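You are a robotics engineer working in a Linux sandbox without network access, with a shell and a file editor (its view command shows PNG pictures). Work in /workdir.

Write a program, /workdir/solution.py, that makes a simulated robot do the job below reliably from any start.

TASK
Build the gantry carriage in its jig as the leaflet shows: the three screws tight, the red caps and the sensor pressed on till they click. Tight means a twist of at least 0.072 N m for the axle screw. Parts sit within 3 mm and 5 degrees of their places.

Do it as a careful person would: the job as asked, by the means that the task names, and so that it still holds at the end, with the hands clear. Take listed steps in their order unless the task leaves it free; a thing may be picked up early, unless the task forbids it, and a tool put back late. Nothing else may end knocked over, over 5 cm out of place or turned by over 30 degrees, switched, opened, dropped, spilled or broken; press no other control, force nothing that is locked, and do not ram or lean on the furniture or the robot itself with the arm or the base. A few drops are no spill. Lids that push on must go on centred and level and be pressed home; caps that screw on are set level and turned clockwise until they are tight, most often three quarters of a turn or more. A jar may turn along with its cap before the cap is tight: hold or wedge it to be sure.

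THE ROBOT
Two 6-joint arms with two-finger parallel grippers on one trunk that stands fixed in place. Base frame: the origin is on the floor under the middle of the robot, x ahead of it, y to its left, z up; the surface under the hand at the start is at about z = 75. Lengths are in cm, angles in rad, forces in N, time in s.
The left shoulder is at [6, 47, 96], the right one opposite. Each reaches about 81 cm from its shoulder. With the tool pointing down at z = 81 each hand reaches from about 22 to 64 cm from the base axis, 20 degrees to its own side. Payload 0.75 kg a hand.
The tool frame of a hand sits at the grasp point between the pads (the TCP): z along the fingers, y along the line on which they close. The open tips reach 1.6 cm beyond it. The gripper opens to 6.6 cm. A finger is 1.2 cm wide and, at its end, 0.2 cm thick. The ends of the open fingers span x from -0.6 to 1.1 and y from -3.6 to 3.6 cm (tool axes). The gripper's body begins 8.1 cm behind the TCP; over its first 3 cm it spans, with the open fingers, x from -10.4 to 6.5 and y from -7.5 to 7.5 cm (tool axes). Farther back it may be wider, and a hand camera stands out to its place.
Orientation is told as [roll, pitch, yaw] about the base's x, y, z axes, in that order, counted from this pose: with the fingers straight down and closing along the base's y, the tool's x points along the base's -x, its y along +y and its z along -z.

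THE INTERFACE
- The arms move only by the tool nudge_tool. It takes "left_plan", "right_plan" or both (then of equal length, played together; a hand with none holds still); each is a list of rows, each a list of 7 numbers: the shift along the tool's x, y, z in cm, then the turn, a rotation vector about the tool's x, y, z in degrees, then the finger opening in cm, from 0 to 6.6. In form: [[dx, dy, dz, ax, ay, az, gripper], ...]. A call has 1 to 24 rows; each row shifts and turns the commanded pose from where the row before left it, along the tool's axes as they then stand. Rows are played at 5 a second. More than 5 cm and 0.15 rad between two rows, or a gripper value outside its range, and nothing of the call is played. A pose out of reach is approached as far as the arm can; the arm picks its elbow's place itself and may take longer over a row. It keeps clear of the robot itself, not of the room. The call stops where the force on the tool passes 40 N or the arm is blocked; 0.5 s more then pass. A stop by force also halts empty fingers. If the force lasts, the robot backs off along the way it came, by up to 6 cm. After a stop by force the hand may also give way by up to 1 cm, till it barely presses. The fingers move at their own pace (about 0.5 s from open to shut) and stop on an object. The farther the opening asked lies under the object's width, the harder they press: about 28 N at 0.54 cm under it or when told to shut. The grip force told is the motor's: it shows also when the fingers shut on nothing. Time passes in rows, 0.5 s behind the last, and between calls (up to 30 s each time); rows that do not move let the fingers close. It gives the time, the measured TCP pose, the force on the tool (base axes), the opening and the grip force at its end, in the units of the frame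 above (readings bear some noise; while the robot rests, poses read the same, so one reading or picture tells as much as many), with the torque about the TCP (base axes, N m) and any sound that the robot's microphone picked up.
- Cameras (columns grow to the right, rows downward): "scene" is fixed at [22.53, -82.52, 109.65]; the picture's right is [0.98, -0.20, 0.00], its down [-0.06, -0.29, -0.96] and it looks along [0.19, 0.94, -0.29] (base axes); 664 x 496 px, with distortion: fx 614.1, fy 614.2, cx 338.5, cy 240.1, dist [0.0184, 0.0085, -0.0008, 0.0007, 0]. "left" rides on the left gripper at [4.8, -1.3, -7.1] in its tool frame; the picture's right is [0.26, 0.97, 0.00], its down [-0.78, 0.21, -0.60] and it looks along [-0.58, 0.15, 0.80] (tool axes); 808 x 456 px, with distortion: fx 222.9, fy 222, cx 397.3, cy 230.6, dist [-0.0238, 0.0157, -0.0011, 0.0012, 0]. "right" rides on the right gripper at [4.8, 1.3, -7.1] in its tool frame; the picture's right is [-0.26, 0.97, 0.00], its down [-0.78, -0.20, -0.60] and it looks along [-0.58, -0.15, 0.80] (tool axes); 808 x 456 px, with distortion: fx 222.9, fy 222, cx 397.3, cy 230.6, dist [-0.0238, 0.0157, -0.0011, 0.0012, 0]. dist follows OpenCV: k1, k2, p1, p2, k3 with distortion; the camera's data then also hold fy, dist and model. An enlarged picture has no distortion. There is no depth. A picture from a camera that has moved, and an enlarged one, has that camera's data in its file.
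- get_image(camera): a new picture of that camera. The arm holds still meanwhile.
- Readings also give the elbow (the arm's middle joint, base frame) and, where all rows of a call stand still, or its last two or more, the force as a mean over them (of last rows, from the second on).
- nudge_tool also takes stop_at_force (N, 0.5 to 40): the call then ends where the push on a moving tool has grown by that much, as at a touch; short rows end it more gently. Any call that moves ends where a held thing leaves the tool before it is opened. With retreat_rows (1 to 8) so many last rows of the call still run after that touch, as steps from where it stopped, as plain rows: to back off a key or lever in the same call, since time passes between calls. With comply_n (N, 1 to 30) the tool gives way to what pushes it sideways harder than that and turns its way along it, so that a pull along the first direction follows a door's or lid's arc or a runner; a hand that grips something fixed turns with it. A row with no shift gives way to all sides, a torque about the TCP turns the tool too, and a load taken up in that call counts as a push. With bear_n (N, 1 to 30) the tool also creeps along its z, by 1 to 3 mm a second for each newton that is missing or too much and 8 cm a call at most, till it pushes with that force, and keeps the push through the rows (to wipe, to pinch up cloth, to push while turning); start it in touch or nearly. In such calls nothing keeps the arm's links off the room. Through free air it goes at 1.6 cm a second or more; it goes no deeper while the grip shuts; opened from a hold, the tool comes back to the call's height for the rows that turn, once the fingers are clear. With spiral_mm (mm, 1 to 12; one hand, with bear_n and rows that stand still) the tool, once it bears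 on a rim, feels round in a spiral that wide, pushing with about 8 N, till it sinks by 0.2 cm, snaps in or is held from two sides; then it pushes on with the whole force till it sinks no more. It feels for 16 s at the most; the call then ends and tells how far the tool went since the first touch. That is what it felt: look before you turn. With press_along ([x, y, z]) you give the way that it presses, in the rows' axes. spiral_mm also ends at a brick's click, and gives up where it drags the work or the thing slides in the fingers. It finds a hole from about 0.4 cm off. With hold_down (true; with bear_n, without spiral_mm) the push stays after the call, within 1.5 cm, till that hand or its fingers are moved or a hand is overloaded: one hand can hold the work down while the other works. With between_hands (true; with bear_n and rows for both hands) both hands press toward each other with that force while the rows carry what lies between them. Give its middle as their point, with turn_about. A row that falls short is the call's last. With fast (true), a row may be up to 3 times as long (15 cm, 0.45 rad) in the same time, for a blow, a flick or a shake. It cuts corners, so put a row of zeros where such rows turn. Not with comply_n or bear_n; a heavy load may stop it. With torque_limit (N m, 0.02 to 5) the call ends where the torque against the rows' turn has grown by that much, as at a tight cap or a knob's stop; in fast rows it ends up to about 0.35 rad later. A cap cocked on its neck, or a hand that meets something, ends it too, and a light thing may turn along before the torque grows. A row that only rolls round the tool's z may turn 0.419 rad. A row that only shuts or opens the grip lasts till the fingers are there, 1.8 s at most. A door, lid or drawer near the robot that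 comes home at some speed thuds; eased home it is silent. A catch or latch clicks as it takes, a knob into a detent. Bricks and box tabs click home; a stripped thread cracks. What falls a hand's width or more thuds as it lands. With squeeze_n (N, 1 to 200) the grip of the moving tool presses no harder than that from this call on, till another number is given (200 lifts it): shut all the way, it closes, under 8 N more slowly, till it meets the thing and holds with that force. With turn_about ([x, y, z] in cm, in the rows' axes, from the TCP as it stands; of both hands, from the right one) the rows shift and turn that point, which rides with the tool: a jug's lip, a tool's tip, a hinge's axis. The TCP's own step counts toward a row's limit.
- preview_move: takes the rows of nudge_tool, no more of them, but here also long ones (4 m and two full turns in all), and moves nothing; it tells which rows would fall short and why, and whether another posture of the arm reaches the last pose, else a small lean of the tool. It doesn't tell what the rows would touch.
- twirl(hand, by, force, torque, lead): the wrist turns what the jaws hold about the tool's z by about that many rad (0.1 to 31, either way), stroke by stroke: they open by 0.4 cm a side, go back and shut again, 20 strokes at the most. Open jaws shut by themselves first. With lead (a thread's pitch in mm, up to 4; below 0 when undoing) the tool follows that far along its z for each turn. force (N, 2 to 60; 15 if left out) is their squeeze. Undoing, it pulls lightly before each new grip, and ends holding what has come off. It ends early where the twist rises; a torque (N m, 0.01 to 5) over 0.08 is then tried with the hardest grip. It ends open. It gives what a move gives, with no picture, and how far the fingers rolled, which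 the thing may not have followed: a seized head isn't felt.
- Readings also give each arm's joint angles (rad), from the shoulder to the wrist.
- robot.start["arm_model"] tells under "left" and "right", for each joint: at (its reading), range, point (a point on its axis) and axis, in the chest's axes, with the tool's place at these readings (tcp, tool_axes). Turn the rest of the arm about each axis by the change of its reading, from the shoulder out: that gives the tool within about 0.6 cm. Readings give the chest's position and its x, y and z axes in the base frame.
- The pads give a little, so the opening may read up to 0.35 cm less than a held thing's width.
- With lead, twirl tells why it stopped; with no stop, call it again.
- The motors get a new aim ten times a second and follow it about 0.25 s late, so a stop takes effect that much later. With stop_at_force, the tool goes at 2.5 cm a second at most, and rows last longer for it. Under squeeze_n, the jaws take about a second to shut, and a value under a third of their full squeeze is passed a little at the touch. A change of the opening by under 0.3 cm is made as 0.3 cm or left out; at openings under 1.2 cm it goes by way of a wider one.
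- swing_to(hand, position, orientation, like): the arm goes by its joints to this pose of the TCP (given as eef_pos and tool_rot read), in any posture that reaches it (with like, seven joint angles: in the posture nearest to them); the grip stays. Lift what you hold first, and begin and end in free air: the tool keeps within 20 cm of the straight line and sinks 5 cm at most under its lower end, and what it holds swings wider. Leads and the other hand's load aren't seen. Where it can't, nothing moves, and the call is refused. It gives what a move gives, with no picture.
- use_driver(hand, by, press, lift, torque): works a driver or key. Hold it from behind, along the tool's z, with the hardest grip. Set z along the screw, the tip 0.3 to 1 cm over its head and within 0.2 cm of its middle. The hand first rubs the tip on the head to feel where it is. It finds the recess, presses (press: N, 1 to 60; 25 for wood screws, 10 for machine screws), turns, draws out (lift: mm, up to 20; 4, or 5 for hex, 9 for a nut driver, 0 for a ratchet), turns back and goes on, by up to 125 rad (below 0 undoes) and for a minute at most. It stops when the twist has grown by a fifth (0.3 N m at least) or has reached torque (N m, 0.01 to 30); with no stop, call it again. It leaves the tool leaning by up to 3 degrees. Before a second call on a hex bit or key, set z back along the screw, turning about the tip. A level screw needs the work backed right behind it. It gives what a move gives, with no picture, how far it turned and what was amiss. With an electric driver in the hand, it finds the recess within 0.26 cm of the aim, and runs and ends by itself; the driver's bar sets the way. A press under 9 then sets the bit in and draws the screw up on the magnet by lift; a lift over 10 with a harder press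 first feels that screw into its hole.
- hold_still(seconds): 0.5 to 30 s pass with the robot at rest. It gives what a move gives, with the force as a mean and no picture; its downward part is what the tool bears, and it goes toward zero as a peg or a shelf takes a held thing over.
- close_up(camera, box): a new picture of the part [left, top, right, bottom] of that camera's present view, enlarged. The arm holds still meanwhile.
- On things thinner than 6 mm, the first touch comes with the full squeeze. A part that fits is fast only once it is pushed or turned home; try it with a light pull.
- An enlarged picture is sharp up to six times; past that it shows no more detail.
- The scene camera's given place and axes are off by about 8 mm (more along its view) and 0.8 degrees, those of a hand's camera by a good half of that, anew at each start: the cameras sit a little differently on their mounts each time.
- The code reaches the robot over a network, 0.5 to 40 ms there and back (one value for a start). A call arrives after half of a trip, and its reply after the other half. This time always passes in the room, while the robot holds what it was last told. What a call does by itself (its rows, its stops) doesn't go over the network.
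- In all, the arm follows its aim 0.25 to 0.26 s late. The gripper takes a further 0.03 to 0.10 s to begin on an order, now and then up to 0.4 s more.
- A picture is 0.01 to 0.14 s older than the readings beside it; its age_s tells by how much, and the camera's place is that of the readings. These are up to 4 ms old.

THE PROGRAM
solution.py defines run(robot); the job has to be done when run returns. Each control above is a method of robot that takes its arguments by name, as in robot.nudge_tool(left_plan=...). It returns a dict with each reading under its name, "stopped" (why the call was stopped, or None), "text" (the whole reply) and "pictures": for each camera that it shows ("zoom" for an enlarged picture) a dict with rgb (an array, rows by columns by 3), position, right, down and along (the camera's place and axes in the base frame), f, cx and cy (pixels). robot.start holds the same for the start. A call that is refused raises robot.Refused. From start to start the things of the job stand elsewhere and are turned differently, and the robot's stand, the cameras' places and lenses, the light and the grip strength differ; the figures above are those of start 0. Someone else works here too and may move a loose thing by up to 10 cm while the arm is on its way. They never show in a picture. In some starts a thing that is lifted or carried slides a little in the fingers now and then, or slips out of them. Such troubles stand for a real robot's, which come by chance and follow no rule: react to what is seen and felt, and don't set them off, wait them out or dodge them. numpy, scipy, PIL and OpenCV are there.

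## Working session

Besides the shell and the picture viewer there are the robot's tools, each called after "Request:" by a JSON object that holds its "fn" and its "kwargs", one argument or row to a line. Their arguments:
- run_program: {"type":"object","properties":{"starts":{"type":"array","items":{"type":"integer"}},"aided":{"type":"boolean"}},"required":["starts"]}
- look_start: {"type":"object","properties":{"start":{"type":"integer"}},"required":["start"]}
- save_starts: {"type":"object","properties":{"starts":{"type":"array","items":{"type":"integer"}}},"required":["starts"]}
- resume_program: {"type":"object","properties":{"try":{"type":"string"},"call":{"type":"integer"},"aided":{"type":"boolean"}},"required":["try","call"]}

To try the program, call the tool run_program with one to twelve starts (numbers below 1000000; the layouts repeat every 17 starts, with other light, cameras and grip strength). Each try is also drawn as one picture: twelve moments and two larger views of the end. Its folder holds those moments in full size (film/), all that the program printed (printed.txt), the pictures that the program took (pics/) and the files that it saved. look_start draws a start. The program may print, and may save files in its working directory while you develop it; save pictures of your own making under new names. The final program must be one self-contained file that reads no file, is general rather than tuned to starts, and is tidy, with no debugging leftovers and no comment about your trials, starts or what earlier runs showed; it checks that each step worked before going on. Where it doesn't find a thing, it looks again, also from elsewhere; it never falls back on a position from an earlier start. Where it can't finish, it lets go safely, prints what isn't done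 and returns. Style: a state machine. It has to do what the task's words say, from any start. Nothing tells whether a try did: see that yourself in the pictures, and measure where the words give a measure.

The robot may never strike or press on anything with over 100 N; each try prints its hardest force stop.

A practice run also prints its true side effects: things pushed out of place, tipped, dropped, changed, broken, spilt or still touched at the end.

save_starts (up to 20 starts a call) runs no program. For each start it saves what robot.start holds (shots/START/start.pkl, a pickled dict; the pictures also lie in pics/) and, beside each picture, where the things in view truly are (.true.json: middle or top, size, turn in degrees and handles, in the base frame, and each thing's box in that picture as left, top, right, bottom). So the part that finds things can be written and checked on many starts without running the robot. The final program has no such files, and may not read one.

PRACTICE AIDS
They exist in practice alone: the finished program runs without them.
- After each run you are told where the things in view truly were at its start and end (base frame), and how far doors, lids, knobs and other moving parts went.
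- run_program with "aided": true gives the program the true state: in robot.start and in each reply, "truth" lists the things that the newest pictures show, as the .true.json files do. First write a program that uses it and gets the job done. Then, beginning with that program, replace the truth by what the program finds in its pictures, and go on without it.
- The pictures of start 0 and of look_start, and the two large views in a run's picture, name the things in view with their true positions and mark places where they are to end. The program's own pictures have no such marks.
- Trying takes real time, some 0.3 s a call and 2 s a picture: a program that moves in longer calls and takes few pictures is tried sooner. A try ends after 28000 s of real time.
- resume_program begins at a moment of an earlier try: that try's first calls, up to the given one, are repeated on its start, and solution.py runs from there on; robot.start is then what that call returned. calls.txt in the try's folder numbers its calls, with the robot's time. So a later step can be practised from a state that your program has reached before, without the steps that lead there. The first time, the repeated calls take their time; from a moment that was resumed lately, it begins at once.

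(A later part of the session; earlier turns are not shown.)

View /workdir/v/a.png

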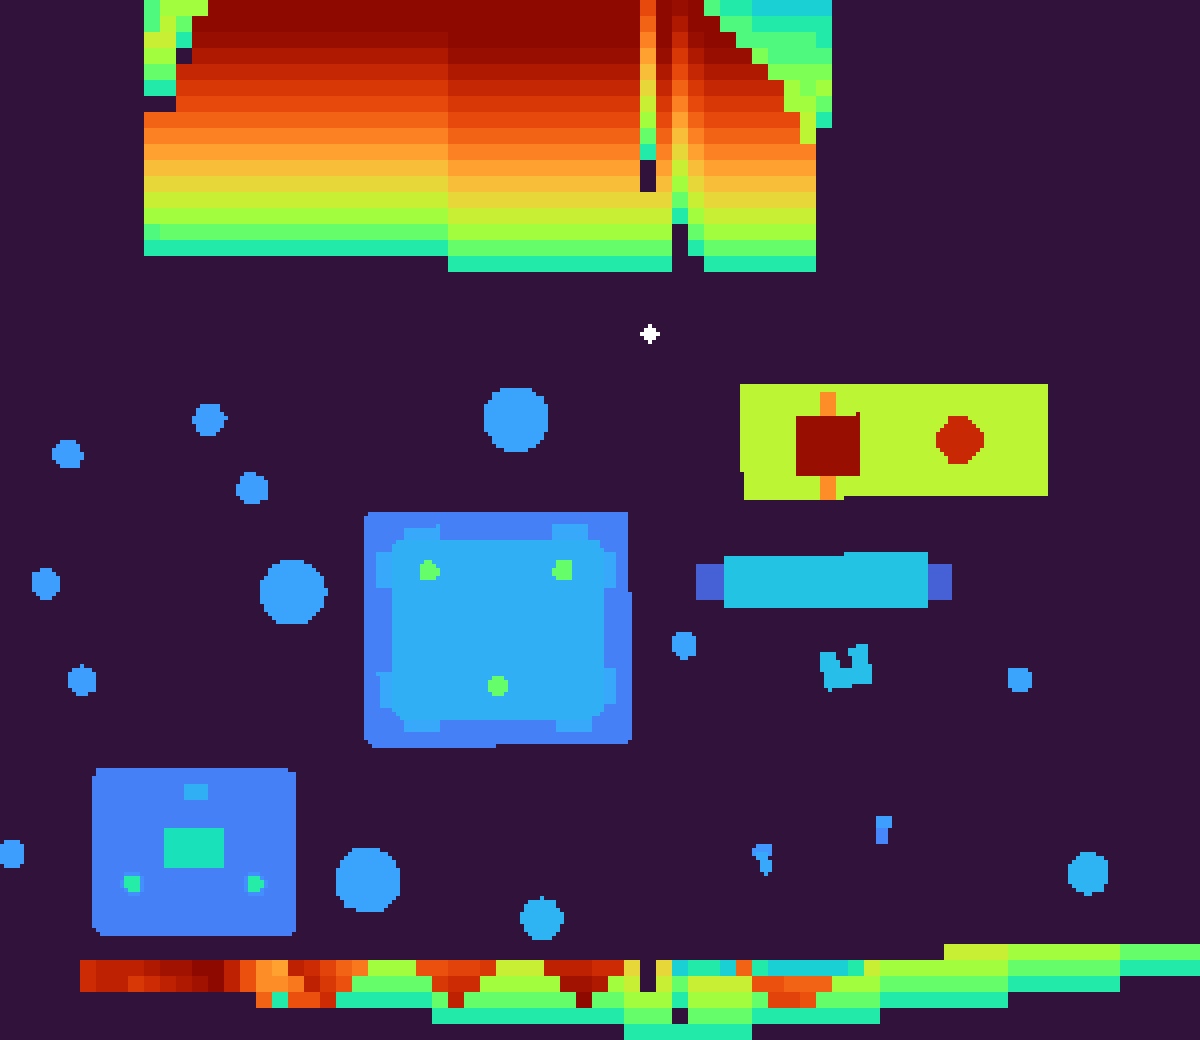

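```bash
cd /workdir; ls; ls dev dev/src; wc -l dev/src/*.py; ls runs | tail -20
```

```text
dev
pics
runs
shots
solution.py
start0
v
dev:
__pycache__
an1.py
an2.py
an3.py
an4.py
an5.py
an6.py
bench.py
benches.pkl
bn.py
build.py
calib0.py
dbg.py
ed.py
edge.py
fix.py
geo.py
geo2.py
geo3.py
geo4.py
geo5.py
geo6.py
img
kin.py
lg
m.py
m1.txt
m2.txt
mock.py
mont.py
off.py
p.py
p1.py
p10.py
p11.py
p12.py
p13.py
p14.py
p2.py
p3.py
p4.py
p5.py
p6.py
p7.py
p8.py
p9.py
plotq.py
reb.py
rect.py
rs
sc.py
sol.py
src
src_bak_0500
src_bak_051
src_bak_053
src_bak_057
src_bak_060
st.py
st2.py
t1.py
t10.py
t11.py
t12.py
t13.py
t14.py
t15.py
t16.py
t17.py
t18.py
t19.py
t2.py
t20.py
t21.py
t22.py
t23.py
t24.py
t25.py
t3.py
t30.py
t31.py
t32.py
t33.py
t34.py
t35.py
t36.py
t37.py
t38.py
t39.py
t4.py
t40.py
t41.py
t42.py
t43.py
t44.py
t45.py
t5.py
t50.py
t51.py
t52.py
t53.py
t54.py
t55.py
t56.py
t57.py
t58.py
t59.py
t6.py
t60.py
t61.py
t62.py
t63.py
t7.py
t8.py
t9.py
topdown.py
u1.py
u2.py
u3.py
u4.py
u5.py
u6.py
u7.py
u8.py
v1.py
v2.py
v3.py
v4.py
why.py
x0.pkl
x1.py
x2.py
x3.py
x4.py

dev/src:
10_geometry.py
20_shapes.py
25_kinds.py
30_pictures.py
40_hand.py
50_calibration.py
60_bench.py
65_room.py
70_plan.py
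80_survey.py
85_steps.py
90_assembly.py
   183 dev/src/10_geometry.py
   182 dev/src/20_shapes.py
   100 dev/src/25_kinds.py
   266 dev/src/30_pictures.py
   213 dev/src/40_hand.py
    59 dev/src/50_calibration.py
   167 dev/src/60_bench.py
    97 dev/src/65_room.py
   199 dev/src/70_plan.py
    84 dev/src/80_survey.py
    70 dev/src/85_steps.py
   640 dev/src/90_assembly.py
  2260 total
053_start143
053_start144
053_start145
053_start146
053_start149
053_start150
053_start152
054_start0
054_start5
055_start0
056_start0
057_start0
058_start0
059_start0
060_start154
060_start156
060_start158
060_start160
060_start162
060_start167
```

```bash
cd /workdir/dev/src; cat 10_geometry.py 20_shapes.py 25_kinds.py
```

```text
"""Builds the gantry carriage in its jig, step by step as the leaflet shows.

The hands first survey the bench and calibrate themselves on the jig. Every part then goes through
one state machine: find it, plan a grasp, pick it, fit it and inspect the result. Parts that lie
the wrong way up or out of the fitting hand's reach are set down once more on the way.
Lengths are in cm, angles in rad, forces in N. A pose is a 4 x 4 matrix.
"""
import itertools
from collections import Counter
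from contextlib import suppress
from dataclasses import dataclass, field, replace
from enum import Enum, auto
from functools import cached_property, partial

import cv2
import numpy as np
from scipy import ndimage
from scipy.optimize import least_squares, minimize
from scipy.spatial import ConvexHull
from scipy.spatial.transform import Rotation

deg = np.radians
norm = np.linalg.norm
UP = np.array([0.0, 0.0, 1.0])
BENCH_TOP = 75.0
SCENE = lambda *a: None  # DEV


class Trouble(Exception):
    """A step did not work out; the state machine decides what to try next."""


# ------------------------------------------------------------------------------------------ poses

def turn(axis, angle):
    """Pose that turns about coordinate axis 0, 1 or 2; an array of angles gives an array of poses."""
    angle = np.asarray(angle, float)
    pose = np.tile(np.eye(4), angle.shape + (1, 1))
    i, j = (axis + 1) % 3, (axis + 2) % 3
    pose[..., i, i] = pose[..., j, j] = np.cos(angle)
    pose[..., j, i] = np.sin(angle)
    pose[..., i, j] = -np.sin(angle)
    return pose


def shift(offset):
    offset = np.asarray(offset, float)
    pose = np.tile(np.eye(4), offset.shape[:-1] + (1, 1))
    pose[..., :3, 3] = offset
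    return pose


def origin(pose):
    return pose[..., :3, 3]


def moved_to(pose, point):
    return shift(point - origin(pose)) @ pose


def lifted(pose, height):
    return shift(np.multiply.outer(height, UP)) @ pose


def invert(pose):
    return np.linalg.inv(pose)


def apply(pose, points):
    """Points carried by a pose; with an array of poses, a row of points for each."""
    points = np.asarray(points, float)
    carried = points @ np.swapaxes(pose[..., :3, :3], -1, -2)
    return carried + (origin(pose) if points.ndim == 1 else origin(pose)[..., None, :])


def from_twist(twist):
    """Pose from a rotation vector followed by a shift."""
    pose = shift(twist[3:])
    pose[:3, :3] = Rotation.from_rotvec(twist[:3]).as_matrix()
    return pose


def to_twist(pose):
    return np.concatenate([Rotation.from_matrix(pose[..., :3, :3]).as_rotvec(), origin(pose)], -1)


def heading(vector):
    return np.arctan2(vector[..., 1], vector[..., 0])


def angle_between(a, b):
    return np.arctan2(norm(np.cross(a, b), axis=-1), (a * b).sum(-1))


def spread(angles, lengths):
    """Standard deviations of a twist: three angles in degrees and three lengths."""
    return np.r_[deg(np.broadcast_to(angles, 3)), np.broadcast_to(lengths, 3)]


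def spiral(attempt):
    """Level offsets that spread out evenly from nothing, about a millimetre apart."""
    return 0.1 * np.sqrt(max(attempt, 0)) * np.array([np.cos(2.4 * attempt), np.sin(2.4 * attempt), 0])


def pointing(yaw, pitch=0.0, roll=0.0):
    """Tool attitude: fingers down, swung forward by pitch about the closing line, turned by yaw."""
    return turn(2, yaw) @ turn(0, roll) @ turn(1, np.pi - np.asarray(pitch))


# ------------------------------------------------------------------------------------- kinematics

class Linkage:
    """The six joints of one arm. The side is +1 for the left arm and -1 for the right."""
    UPPER, CRANK, FORE, HAND = np.hypot(30.0, 6.0), np.arctan2(6.0, 30.0), 30.0, 19.97
    LOWEST, HIGHEST = np.array([[-1.2, -1.5, 0.45, -2.88, 0.17, -2.88], [1.6, 1.195, 2.75, 2.88, 2.08, 2.88]])
    EASY_RANGE = np.array([[-1.0, -1.4, 1.12, -0.8, 0.63, -2.73], [1.4, 1.06, 2.25, 0.8, 1.78, 2.73]])

    def __init__(self, side):
        self.sign = -side
        self.shoulder = np.array([6.0, 47.0 * side, 96.0])

    def frames(self, q):
        """The frame behind each joint, then that of the tool."""
        q = np.moveaxis(np.asarray(q), -1, 0)
        waist = shift(self.shoulder) @ turn(2, self.sign * q[0])
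        upper = waist @ turn(1, q[1])
        fore = upper @ shift([6.0, 0.0, 30.0]) @ turn(1, q[2])
        wrist = fore @ shift(self.FORE * UP) @ turn(2, self.sign * q[3])
        bent = wrist @ turn(1, q[4])
        rolled = bent @ turn(2, self.sign * q[5])
        return waist, upper, fore, wrist, bent, rolled, rolled @ shift(self.HAND * UP)

    def pose(self, q):
        return self.frames(q)[-1]

    def steps(self, postures):
        """The twists from each posture's tool pose to the next, in the tool's axes."""
        poses = self.pose(postures)
        return to_twist(invert(poses[:-1]) @ poses[1:])

    def jacobian(self, q, point):
        """How the joints turn the tool (rows 0 to 2) and move a point riding on it (rows 3 to 5)."""
        frames = self.frames(q)[:6]
        axes = np.array([f[:3, k] * (self.sign if k == 2 else 1) for f, k in zip(frames, (2, 1, 1, 2, 1, 2))])
        return np.vstack([axes.T, np.cross(axes, point - origin(np.array(frames))).T])

    def solve(self, pose):
        """Joint angles for a pose, or NaN where the arm is too short."""
        wrist = origin(pose) - self.HAND * pose[..., :3, 2] - self.shoulder
        cosine = ((wrist ** 2).sum(-1) - self.UPPER ** 2 - self.FORE ** 2) / (2 * self.UPPER * self.FORE)
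        bend = np.arccos(np.where(abs(cosine) < 1, cosine, np.nan))
        lean = (np.arctan2(norm(wrist[..., :2], axis=-1), wrist[..., 2])
                - np.arctan2(self.FORE * np.sin(bend), self.UPPER + self.FORE * np.cos(bend)))
        rest = turn(1, -lean - bend) @ turn(2, -heading(wrist)) @ pose
        return np.stack([self.sign * heading(wrist), lean - self.CRANK, bend + self.CRANK,
                         self.sign * heading(rest[..., :3, 2]), np.arccos(np.clip(rest[..., 2, 2], -1, 1)),
                         self.sign * np.arctan2(rest[..., 2, 1], -rest[..., 2, 0])], -1)

    def raised(self, q, height):
        """The posture with the tool so much higher, leaning outward where the arm would be too short."""
        pose = self.pose(q)
        outward = turn(2, heading(origin(pose) - self.shoulder))
        leans = outward @ turn(1, -deg(np.arange(40))) @ invert(outward)
        postures = self.solve(moved_to(leans @ pose, origin(pose) + height * UP))
        return postures[np.argmax(postures[:, 2] > min(q[2], self.LOWEST[2]) - 0.01)]

    def strain(self, q):
        """How awkward a posture is: small when easy, infinite when out of range."""
        with np.errstate(invalid='ignore'):
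            inside = ((self.LOWEST < q) & (q < self.HIGHEST)).all(-1)
        tight = (q - np.clip(q, *self.EASY_RANGE)) ** 2 @ [25, 100, 10, 1.4, 11, 22]
        return np.where(inside, tight + 0.05 * q[..., 5] ** 2, np.inf)

    def load(self, q):
        """Rough torque of the arm's own weight about each joint, in N m."""
        elbow, wrist, tool = (origin(self.frames(q)[k]) for k in (2, 3, 6))
        torque = np.zeros(6)
        for point, weight, joints in (((self.shoulder + elbow) / 2, 8, 2), ((elbow + wrist) / 2, 8, 3),
                                      (0.6 * wrist + 0.4 * tool, 9, 6)):
            torque[:joints] -= weight * self.jacobian(q, point)[5, :joints] / 100
        return torque


# ----------------------------------------------------------------------------------------- shapes

# Colour step from the outside to the inside of an edge; 'any' takes a step of whatever colour.
EDGE_COLOURS = dict(purple=(0, -0.9, 0.9), warm=(0.7, 0, -0.7), red=(0.8, -0.8, 0), blue=(0, -0.8, 0.8),
                    light=(0.35, 0.35, 0.35), dark=(-0.35, -0.35, -0.35), any=(0, 0, 0))


def circle(radius, z, centre=(0, 0), corners=32):
    a = np.arange(corners) * 2 * np.pi / corners
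    return np.c_[centre[0] + radius * np.cos(a), centre[1] + radius * np.sin(a), np.full(corners, z)]


def oblong(length, width, z, radius=0.0, centre=(0, 0)):
    arc = np.linspace(0, np.pi / 2, 5 if radius else 1)
    corners = [np.c_[sx * (length / 2 - radius) + radius * np.cos(arc + k * np.pi / 2),
                     sy * (width / 2 - radius) + radius * np.sin(arc + k * np.pi / 2)]
               for k, (sx, sy) in enumerate(((1, 1), (-1, 1), (-1, -1), (1, -1)))]
    return np.c_[np.vstack(corners) + centre, np.full(4 * len(arc), z)]


def lathe(profile, centre=(0, 0), corners=32):
    return np.vstack([circle(radius, z, centre, corners) for radius, z in profile])


def slab(length, width, bottom, top, radius=0.0, bevel=0.0, centre=(0, 0)):
    levels = ((bevel, bottom), (0, bottom + bevel), (0, top - bevel), (bevel, top))
    return np.unique(np.vstack([oblong(length - 2 * inset, width - 2 * inset, z, max(radius - inset, 0), centre)
                                for inset, z in levels]), axis=0)


def rounded_bar(width, bottom, top, radius):
    return np.vstack([oblong(*2 * [width - 2 * radius * (1 - np.cos(a))], z, max(radius * np.cos(a), 1e-3))
                      for a in np.linspace(0, np.pi / 2, 4)
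                      for z in (bottom + radius * (1 - np.sin(a)), top - radius * (1 - np.sin(a)))])


class Shape:
    """Convex solids and flat outlines on them, each with the colour step that shows at its edges.

    A bore is a prism along z, given by its corners, that can be seen through. The solids of a plain shape do not
    stand out against each other. Blur tells how far an edge may show beside its place.
    """

    def __init__(self, solids, outlines=(), bore=None, plain=False, blur=0.01):
        self.bore, self.plain, self.blur = bore, plain, blur
        self.solids = [points for points, _ in solids]
        self.points = np.vstack(self.solids)
        self.planes, edges = [], []
        for points, colour in solids:
            hull = ConvexHull(points)
            self.planes.append(np.unique(hull.equations.round(5), axis=0))
            normals = hull.equations[:, :3]
            for face, k in itertools.product(range(len(normals) if colour else 0), range(3)):
                other = hull.neighbors[face, k]
                if other > face and normals[face] @ normals[other] < 0.99999:
                    ends = points[np.delete(hull.simplices[face], k)]
                    edges.append([*ends, normals[face], normals[other], normals[face] + normals[other],
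                                  EDGE_COLOURS[colour]])
        for points, colour in outlines:
            following = np.roll(points, -1, 0)
            normal = np.cross(points, following).sum(0)
            normal /= norm(normal)
            edges += [[a, b, normal, np.zeros(3), np.cross(b - a, normal), EDGE_COLOURS[colour]]
                      for a, b in zip(points, following)]
        edges = np.array(edges, float).reshape(-1, 6, 3).transpose(1, 0, 2)
        self.start, self.end, self.face, self.other_face, self.outward, self.colour = edges

    @cached_property
    def surface(self):
        """Points on the solids, so close together that no post slips between them."""
        corners = np.vstack([solid[ConvexHull(solid).simplices] for solid in self.solids])
        points = np.linspace(corners, np.roll(corners, 1, 1), 20).reshape(-1, 3)
        points = points[points[:, 2].argsort()]
        return points[np.unique((points / (0.8, 0.8, 2.0)).round(), axis=0, return_index=True)[1]]

    def hides(self, eye, points, margin=-0.015):
        """Which of the points lie behind one of the solids, grown by the margin."""
        hidden = np.zeros(len(points), bool)
        for planes in self.planes:
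            slope = (points - eye) @ planes[:, :3].T
            crossing = (margin - planes[:, :3] @ eye - planes[:, 3]) / np.where(abs(slope) < 1e-9, 1e-9, slope)
            enter, leave = np.where(slope < 0, crossing, 0).max(1), np.where(slope >= 0, crossing, 9).min(1)
            hidden |= (enter < leave) & (enter < 1 - 0.12 / norm(points - eye, axis=1))
        if self.bore is not None:
            mouth = points + (eye - points) * ((self.bore[0, 2] - points[:, 2]) / (eye[2] - points[:, 2]))[:, None]
            sides = ConvexHull(self.bore[:, :2]).equations
            hidden &= (np.stack([mouth, points])[..., :2] @ sides[:, :2].T + sides[:, 2]).max((0, 2)) > 0.002
        return hidden

    def visible_edges(self, eye, gap):
        """Edge points an angle apart as seen from the eye, with their direction, outward side and colour."""
        sight = eye - (self.start + self.end) / 2
        distance = norm(sight, axis=1)
        grazing = 0.12 * distance * ~self.other_face.any(1)
        shown = np.flatnonzero(((self.face * sight).sum(1) > grazing) != ((self.other_face * sight).sum(1) > 0))
        along = self.end - self.start
        lengths = (norm(np.cross(along, sight), axis=1) / distance ** 2)[shown]
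        marks = np.arange(gap / 2, lengths.sum(), gap)
        k = np.searchsorted(np.cumsum(lengths), marks)
        edge = shown[k]
        points = self.end[edge] - ((np.cumsum(lengths)[k] - marks) / lengths[k])[:, None] * along[edge]
        keep = ~self.hides(eye, points)
        if self.plain:
            keep &= ~(self.other_face[edge].any(1) & self.hides(eye, 2 * (points + 0.1 * self.outward[edge]) - eye))
        return points[keep], along[edge][keep], self.outward[edge][keep], self.colour[edge][keep]


def tube(shape, bore, corners=32, outlines=()):
    """A hollow part as it shows against any background, with both rims of its bore, which tell its tilt."""
    rims = [circle(bore, z, corners=corners) for z in (0.08, shape.points[:, 2].max() - 0.08)]
    return Shape([(solid, 'any') for solid in shape.solids], [(rim, 'any') for rim in rims] + list(outlines), rims[1])


# The jig's frame lies on the bench under its middle, with x towards the pair of posts.
POSTS = ((3.6, 4.2), (3.6, -4.2), (-3.6, 0.0))
BASE_TOP, POST_TOP = 1.35, 4.5
PINS, STUD = ((-2.0, 3.8), (-2.0, -3.8)), (3.8, 0.0)
PLATE_TOP, PIN_FOOT, PIN_TOP, STUD_TOP = 0.6, 0.8, 3.1, 1.3

JIG = Shape([(slab(14.4, 16.4, 0, 0.57, 0.6, 0.04), 'dark'), (slab(11, 13, 0.57, BASE_TOP, 0.75, 0.05), None)]
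            + [(slab(*size, 0.57, 1.2, 0, 0.1, (sx * x, sy * y)), 'warm')
               for size, x, y in (((0.8, 2.0), 5.93, 4.7), ((2.0, 0.8), 3.7, 6.93)) for sx in (1, -1) for sy in (1, -1)]
            + [(lathe([(0.5, BASE_TOP), (0.5, POST_TOP - 0.1), (0.4, POST_TOP)], post), 'any') for post in POSTS],
            [(oblong(11, 13, BASE_TOP, 0.75), 'purple'), (oblong(1.1, 4.4, BASE_TOP + 0.01, 0, (0.6, 0)), 'light')])
JIG_BASE, JIG_TOP = (Shape([(solid, None) for solid in solids]) for solids in (JIG.solids[:1], JIG.solids[1:]))

ROUND_SPACER_SHAPE = Shape([(lathe([(0.74, 0), (0.8, 0.06), (0.8, 0.94), (0.74, 1)]), None)],
                           [(circle(0.8, 0.945), 'light'), (circle(0.52, 0.92), 'dark')])
HEX_SPACER_SHAPE = Shape([(lathe([(0.92, 0), (0.98, 0.05), (0.98, 0.95), (0.92, 1)], corners=6), None)],
                         [(circle(0.98, 0.955, corners=6), 'warm'), (circle(0.52, 0.92, corners=6), 'dark')])
BEARING = [(circle(1.15, 1.1), 'dark'), (circle(0.73, 1.1), 'light')]
WHEEL_SHAPE = Shape([(lathe([(1.61, 0), (1.95, 0.3), (1.95, 0.8), (1.61, 1.1)]), 'light')], BEARING)
PLATE_SHAPE = Shape([(slab(10.4, 12.4, 0, PLATE_TOP, 0.7, 0.04), None),
               (slab(2.4, 3.6, 0.5, 2.6, 0.25, 0.1, (0.2, 0)), 'dark'), (slab(0.7, 1.3, 0.55, STUD_TOP, 0, 0.08, STUD), 'warm')]
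              + [(lathe(profile, pin), 'any') for pin in PINS for profile in (
                  [(0.4, PIN_FOOT), (0.4, PIN_TOP - 0.12), (0.28, PIN_TOP)], [(0.6, PLATE_TOP), (0.6, PIN_FOOT)])],
              [(oblong(10.3, 12.3, PLATE_TOP, 0.65), 'light')] + [(circle(0.35, PLATE_TOP, post), 'any') for post in POSTS])
SCREW_LENGTH, SCREW_TRAVEL = 1.6, 0.5
SHANK, HEAD = [(0.18, 0), (0.25, 0.1), (0.25, 1.2)], [(0.455, 1.2), (0.455, 1.41), (0.435, 1.53), (0.365, 1.6)]
SCREW_SHAPE = Shape([(lathe(profile, corners=16), 'any') for profile in (SHANK, HEAD)],
                    [(circle(radius, 1.6, corners=16), 'any') for radius in (0.275, 0.365)])
SCREW_RINGS = lathe(SHANK + HEAD + [(0.275, 1.601), (0.01, 1.601)], corners=16).reshape(-1, 16, 3)
SCREW_FACETS = np.stack([SCREW_RINGS[:-1], np.roll(SCREW_RINGS[:-1], -1, 1), np.roll(SCREW_RINGS[1:], -1, 1),
                         SCREW_RINGS[1:]], 2).reshape(-1, 4, 3)
IDLER_SHAPE = Shape([(lathe([(1.2, 0), (1.2, 0.1), (1.05, 0.2)]), 'blue'), (lathe([(1.05, 0.2), (1.05, 1.2)]), None),
               (lathe([(1.05, 1.2), (1.2, 1.3), (1.2, 1.4)]), 'blue')], [(circle(0.5, 1.4), 'dark')])
CAP_SHAPE = Shape([(lathe([(0.67, 0), (0.7, 0.03), (0.7, 0.98), (0.58, 1.1)]), 'red')])
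SENSOR_SHAPE = Shape([(slab(1.56, 2.76, 0, 0.98, 0, 0.05), 'dark')]
                     + [(slab(1.56, 0.87, 0.93, 2.16, 0, 0.05, (0, y)), 'dark') for y in (0.945, -0.945)],
                     [(circle(0.14, 2.17, (0, y), 12), 'red') for y in (0.945, -0.945)], plain=True, blur=0.06)

# The electric driver's frame lies at its tip. The red end of its bar points along -x.
DRIVER_SHAPE = Shape([(lathe([(0.07, 0), (0.29, 0.72), (0.29, 2.35)]), 'any'), (lathe([(0.33, 2.31), (0.33, 8.62)]), 'any'),
                      (lathe([(0.79, 8.55), (1.43, 9.28), (1.43, 11.17)]), 'dark'),
                      (slab(3.06, 0.78, 9.68, 10.6, 0, 0.04, (-1.53, 0)), 'red'), (rounded_bar(4.17, 11.07, 21.85, 0.6), 'warm')])

# The stand with its two drivers and the screw bar are fitted beside the jig.
STAND_TOP, STAND_PLACE, DRIVER_PLACE = 7.0, shift([12.0, -25.0, 0]), shift([0.1, 4.3, 0.9])
STAND_BLOCK = Shape([(slab(6.9, 19, 0, STAND_TOP), None)])
STAND_SHAPE = Shape([(solid, None) for solid in (
    STAND_BLOCK.points, slab(3.7, 3.9, 12, 22.4, centre=(-0.3, 4.25)), slab(6.6, 0.9, 12, 13, centre=(-0.3, 4.25)),
    lathe([(1.3, 10), (1.3, 12)], (-0.1, 4.2), 12), lathe([(1.4, 10), (1.4, 19.3)], (0, -4), 12))])
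BAR_SHAPE = Shape([(slab(3.2, 12.5, 0, 1.7), None), (slab(2, 15.6, 0, 0.3), None)])
JIG_FITTINGS = ((STAND_SHAPE, STAND_PLACE), (BAR_SHAPE, shift([3.0, -20.5, 0])))

TIP = np.array([0.38, 0.0, 1.65])  # middle between the ends of the fingers, in the tool frame
TIP_HALF_WIDTH = 0.49


def finger_section(depth, opening):
    """Corners of one finger's cross-section, so far behind its end."""
    taper = min(depth, 7.5)
    xs = (TIP[0] - TIP_HALF_WIDTH - 0.36 * taper, TIP[0] + TIP_HALF_WIDTH + 0.2 * taper)
    ys = (opening / 2 + 0.097 * taper, opening / 2 + min(0.16 + 0.447 * depth, 3.0))
    return np.array([(x, y, TIP[2] - depth) for x in xs for y in ys])


def fingers(opening, length=9.5):
    finger = np.vstack([finger_section(min(depth, length), opening) for depth in (0, 6.4, 9.5)])
    return Shape([(finger, 'dark'), (finger * [1, -1, 1], 'dark')])


# ------------------------------------------------------------------------------------------ parts

@dataclass
class Grasp:
    """A pose of the tool in a part's frame, the part's width there and what speaks against it.

    A rough grasp does not hold the part in a known way, and serves only to carry it elsewhere.
    """
    pose: np.ndarray
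    width: float
    cost: float
    rough: bool = False

    def holds(self, opening):
        return (0.3 if self.rough else self.width - 0.45) < opening < self.width + 0.2


def pinches(centre, width, reach, pitches, yaws=(0,), offsets=(0,)):
    """Grasps whose fingertips go so far beyond a point of the part, from several directions (degrees)."""
    return [Grasp(shift(centre) @ pointing(deg(yaw), deg(pitch)) @ shift([offset, 0, reach] - TIP), width, abs(offset))
            for yaw, pitch, offset in itertools.product(yaws, pitches, offsets)]


@dataclass(eq=False)
class Kind:
    """A sort of part. Its frame lies in the middle of its underside, as it sits in the carriage."""
    name: str
    shape: Shape
    colour: str
    folds: int  # how often it looks the same in a turn about its axis
    grasps: list
    tips: tuple = (0,)  # the ways it is found lying, in degrees about its y axis
    rests: tuple = (0,)  # the ways it may be set down; from nearly upright it rights itself
    close_shape: Shape = None  # what shows of it from close by, off the mat
    clicks: bool = False
    least_score: float = 0.62  # how well a picture must match for it to count as found

    def __post_init__(self):
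        self.close_shape = self.close_shape or self.shape
        self.symmetries = turn(2, np.arange(self.folds) * 2 * np.pi / self.folds)
        self.middle = self.shape.points[:, 2].max() / 2 * UP
        self.radius = norm(self.shape.points - self.middle, axis=1).max()

    def lying(self, place, yaw, tip):
        """Its pose with the middle over a place on the bench."""
        pose = turn(1, deg(tip)) @ shift(-self.middle)
        return shift(place - apply(pose, self.shape.points)[:, 2].min() * UP) @ turn(2, yaw) @ pose

    def settled(self, pose, level):
        """How it comes to lie on the bench from about this pose."""
        tip = min(self.tips, key=lambda tip: abs(deg(tip) - angle_between(pose[:3, 2], UP)))
        yaw = heading(pose[:3, 2]) if tip else heading(pose[:3, 1]) - np.pi / 2
        return self.lying(np.r_[apply(pose, self.middle)[:2], level], yaw, tip)

    def guesses(self, place, yaw):
        """The ways it may lie at a place, of which the first has this yaw."""
        turns = {SCREW: 12, SENSOR: 20}.get(self) or {ROUND: 1, 6: 3}.get(self.folds, 8)
        yaws = yaw + np.arange(turns) * 2 * np.pi / turns / (6 if self.folds == 6 else 1)
        return [self.lying(place, yaw, tip) for yaw in yaws for tip in self.tips]


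ROUND = 24
LEANS = range(-45, 46, 5)
ROUND_SPACER = Kind('round spacer', ROUND_SPACER_SHAPE, 'grey', ROUND, pinches((0, 0, 0.62), 1.6, 0.27, LEANS),
                    close_shape=tube(ROUND_SPACER_SHAPE, 0.52))
HEX_SPACER = Kind('hexagon spacer', HEX_SPACER_SHAPE, 'yellow', 6, pinches((0, 0, 0.62), 1.7, 0.27, LEANS),
                  close_shape=tube(HEX_SPACER_SHAPE, 0.52, 6))
WHEEL = Kind('guide wheel', WHEEL_SHAPE, 'grey', ROUND, pinches((0, 0, 0.6), 3.9, 0.32, LEANS),
             close_shape=tube(WHEEL_SHAPE, 0.52, outlines=BEARING))
PLATE = Kind('tool plate', PLATE_SHAPE, 'grey', 1, pinches((0.2, 0, 1.65), 3.6, 0.6, LEANS, (0, 180))
             + pinches((0.2, 0, 1.65), 2.4, 0.6, LEANS, (90, 270)))
SCREW = Kind('axle screw', SCREW_SHAPE, 'grey', ROUND,
             pinches((0, 0, 1.34), 0.9, 0.22, range(-110, 111, 5), offsets=(-0.16, 0, 0.16)), (78, 115), (78,))
IDLER = Kind('belt idler', IDLER_SHAPE, 'blue', ROUND, pinches((0, 0, 0.9), 2.4, 0.4, LEANS),
             close_shape=tube(IDLER_SHAPE, 0.42))
CAP = Kind('idler cap', CAP_SHAPE, 'red', ROUND, pinches((0, 0, 0.7), 1.4, 0.3, LEANS), clicks=True)
SENSOR = Kind('home sensor', SENSOR_SHAPE, 'black', 2, pinches((0, 0, 1.2), 2.8, 0.35, range(-120, 121, 10))
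              + [Grasp(shift([0, y, 1.1]) @ turn(1, deg(side)) @ grasp.pose, 2.2, 0.5) for y in (-0.85, 0.85)
                 for side in (-90, 90) for grasp in pinches((0, 0, 0), 2.2, 0.3, LEANS, (90, 270))], (90, 0), (90, 0, 20),
              clicks=True, least_score=0.45)
# The driver is held from the side with the camera on top, which lets the right hand reach every screw and see the tip.
DRIVER_GRIP, DRIVER_WEIGHT = 16.3, 3.0
DRIVER = Kind('electric driver', DRIVER_SHAPE, 'orange', 1,
              [Grasp(shift([0.6, 0, DRIVER_GRIP]) @ pointing(0, np.pi / 2) @ turn(2, np.pi) @ shift(-TIP), 4.2, 0.0)])
KINDS = (ROUND_SPACER, HEX_SPACER, WHEEL, PLATE, SCREW, IDLER, CAP, SENSOR)


@dataclass(eq=False)
class Part:
    kind: Kind
    pose: np.ndarray
    fitted: bool = False
    credit: float = 1.0  # how sure it is that there is such a part
    failed_grasps: list = field(default_factory=list)  # tool poses

    @property
    def middle(self):
        return apply(self.pose, self.kind.middle)
```

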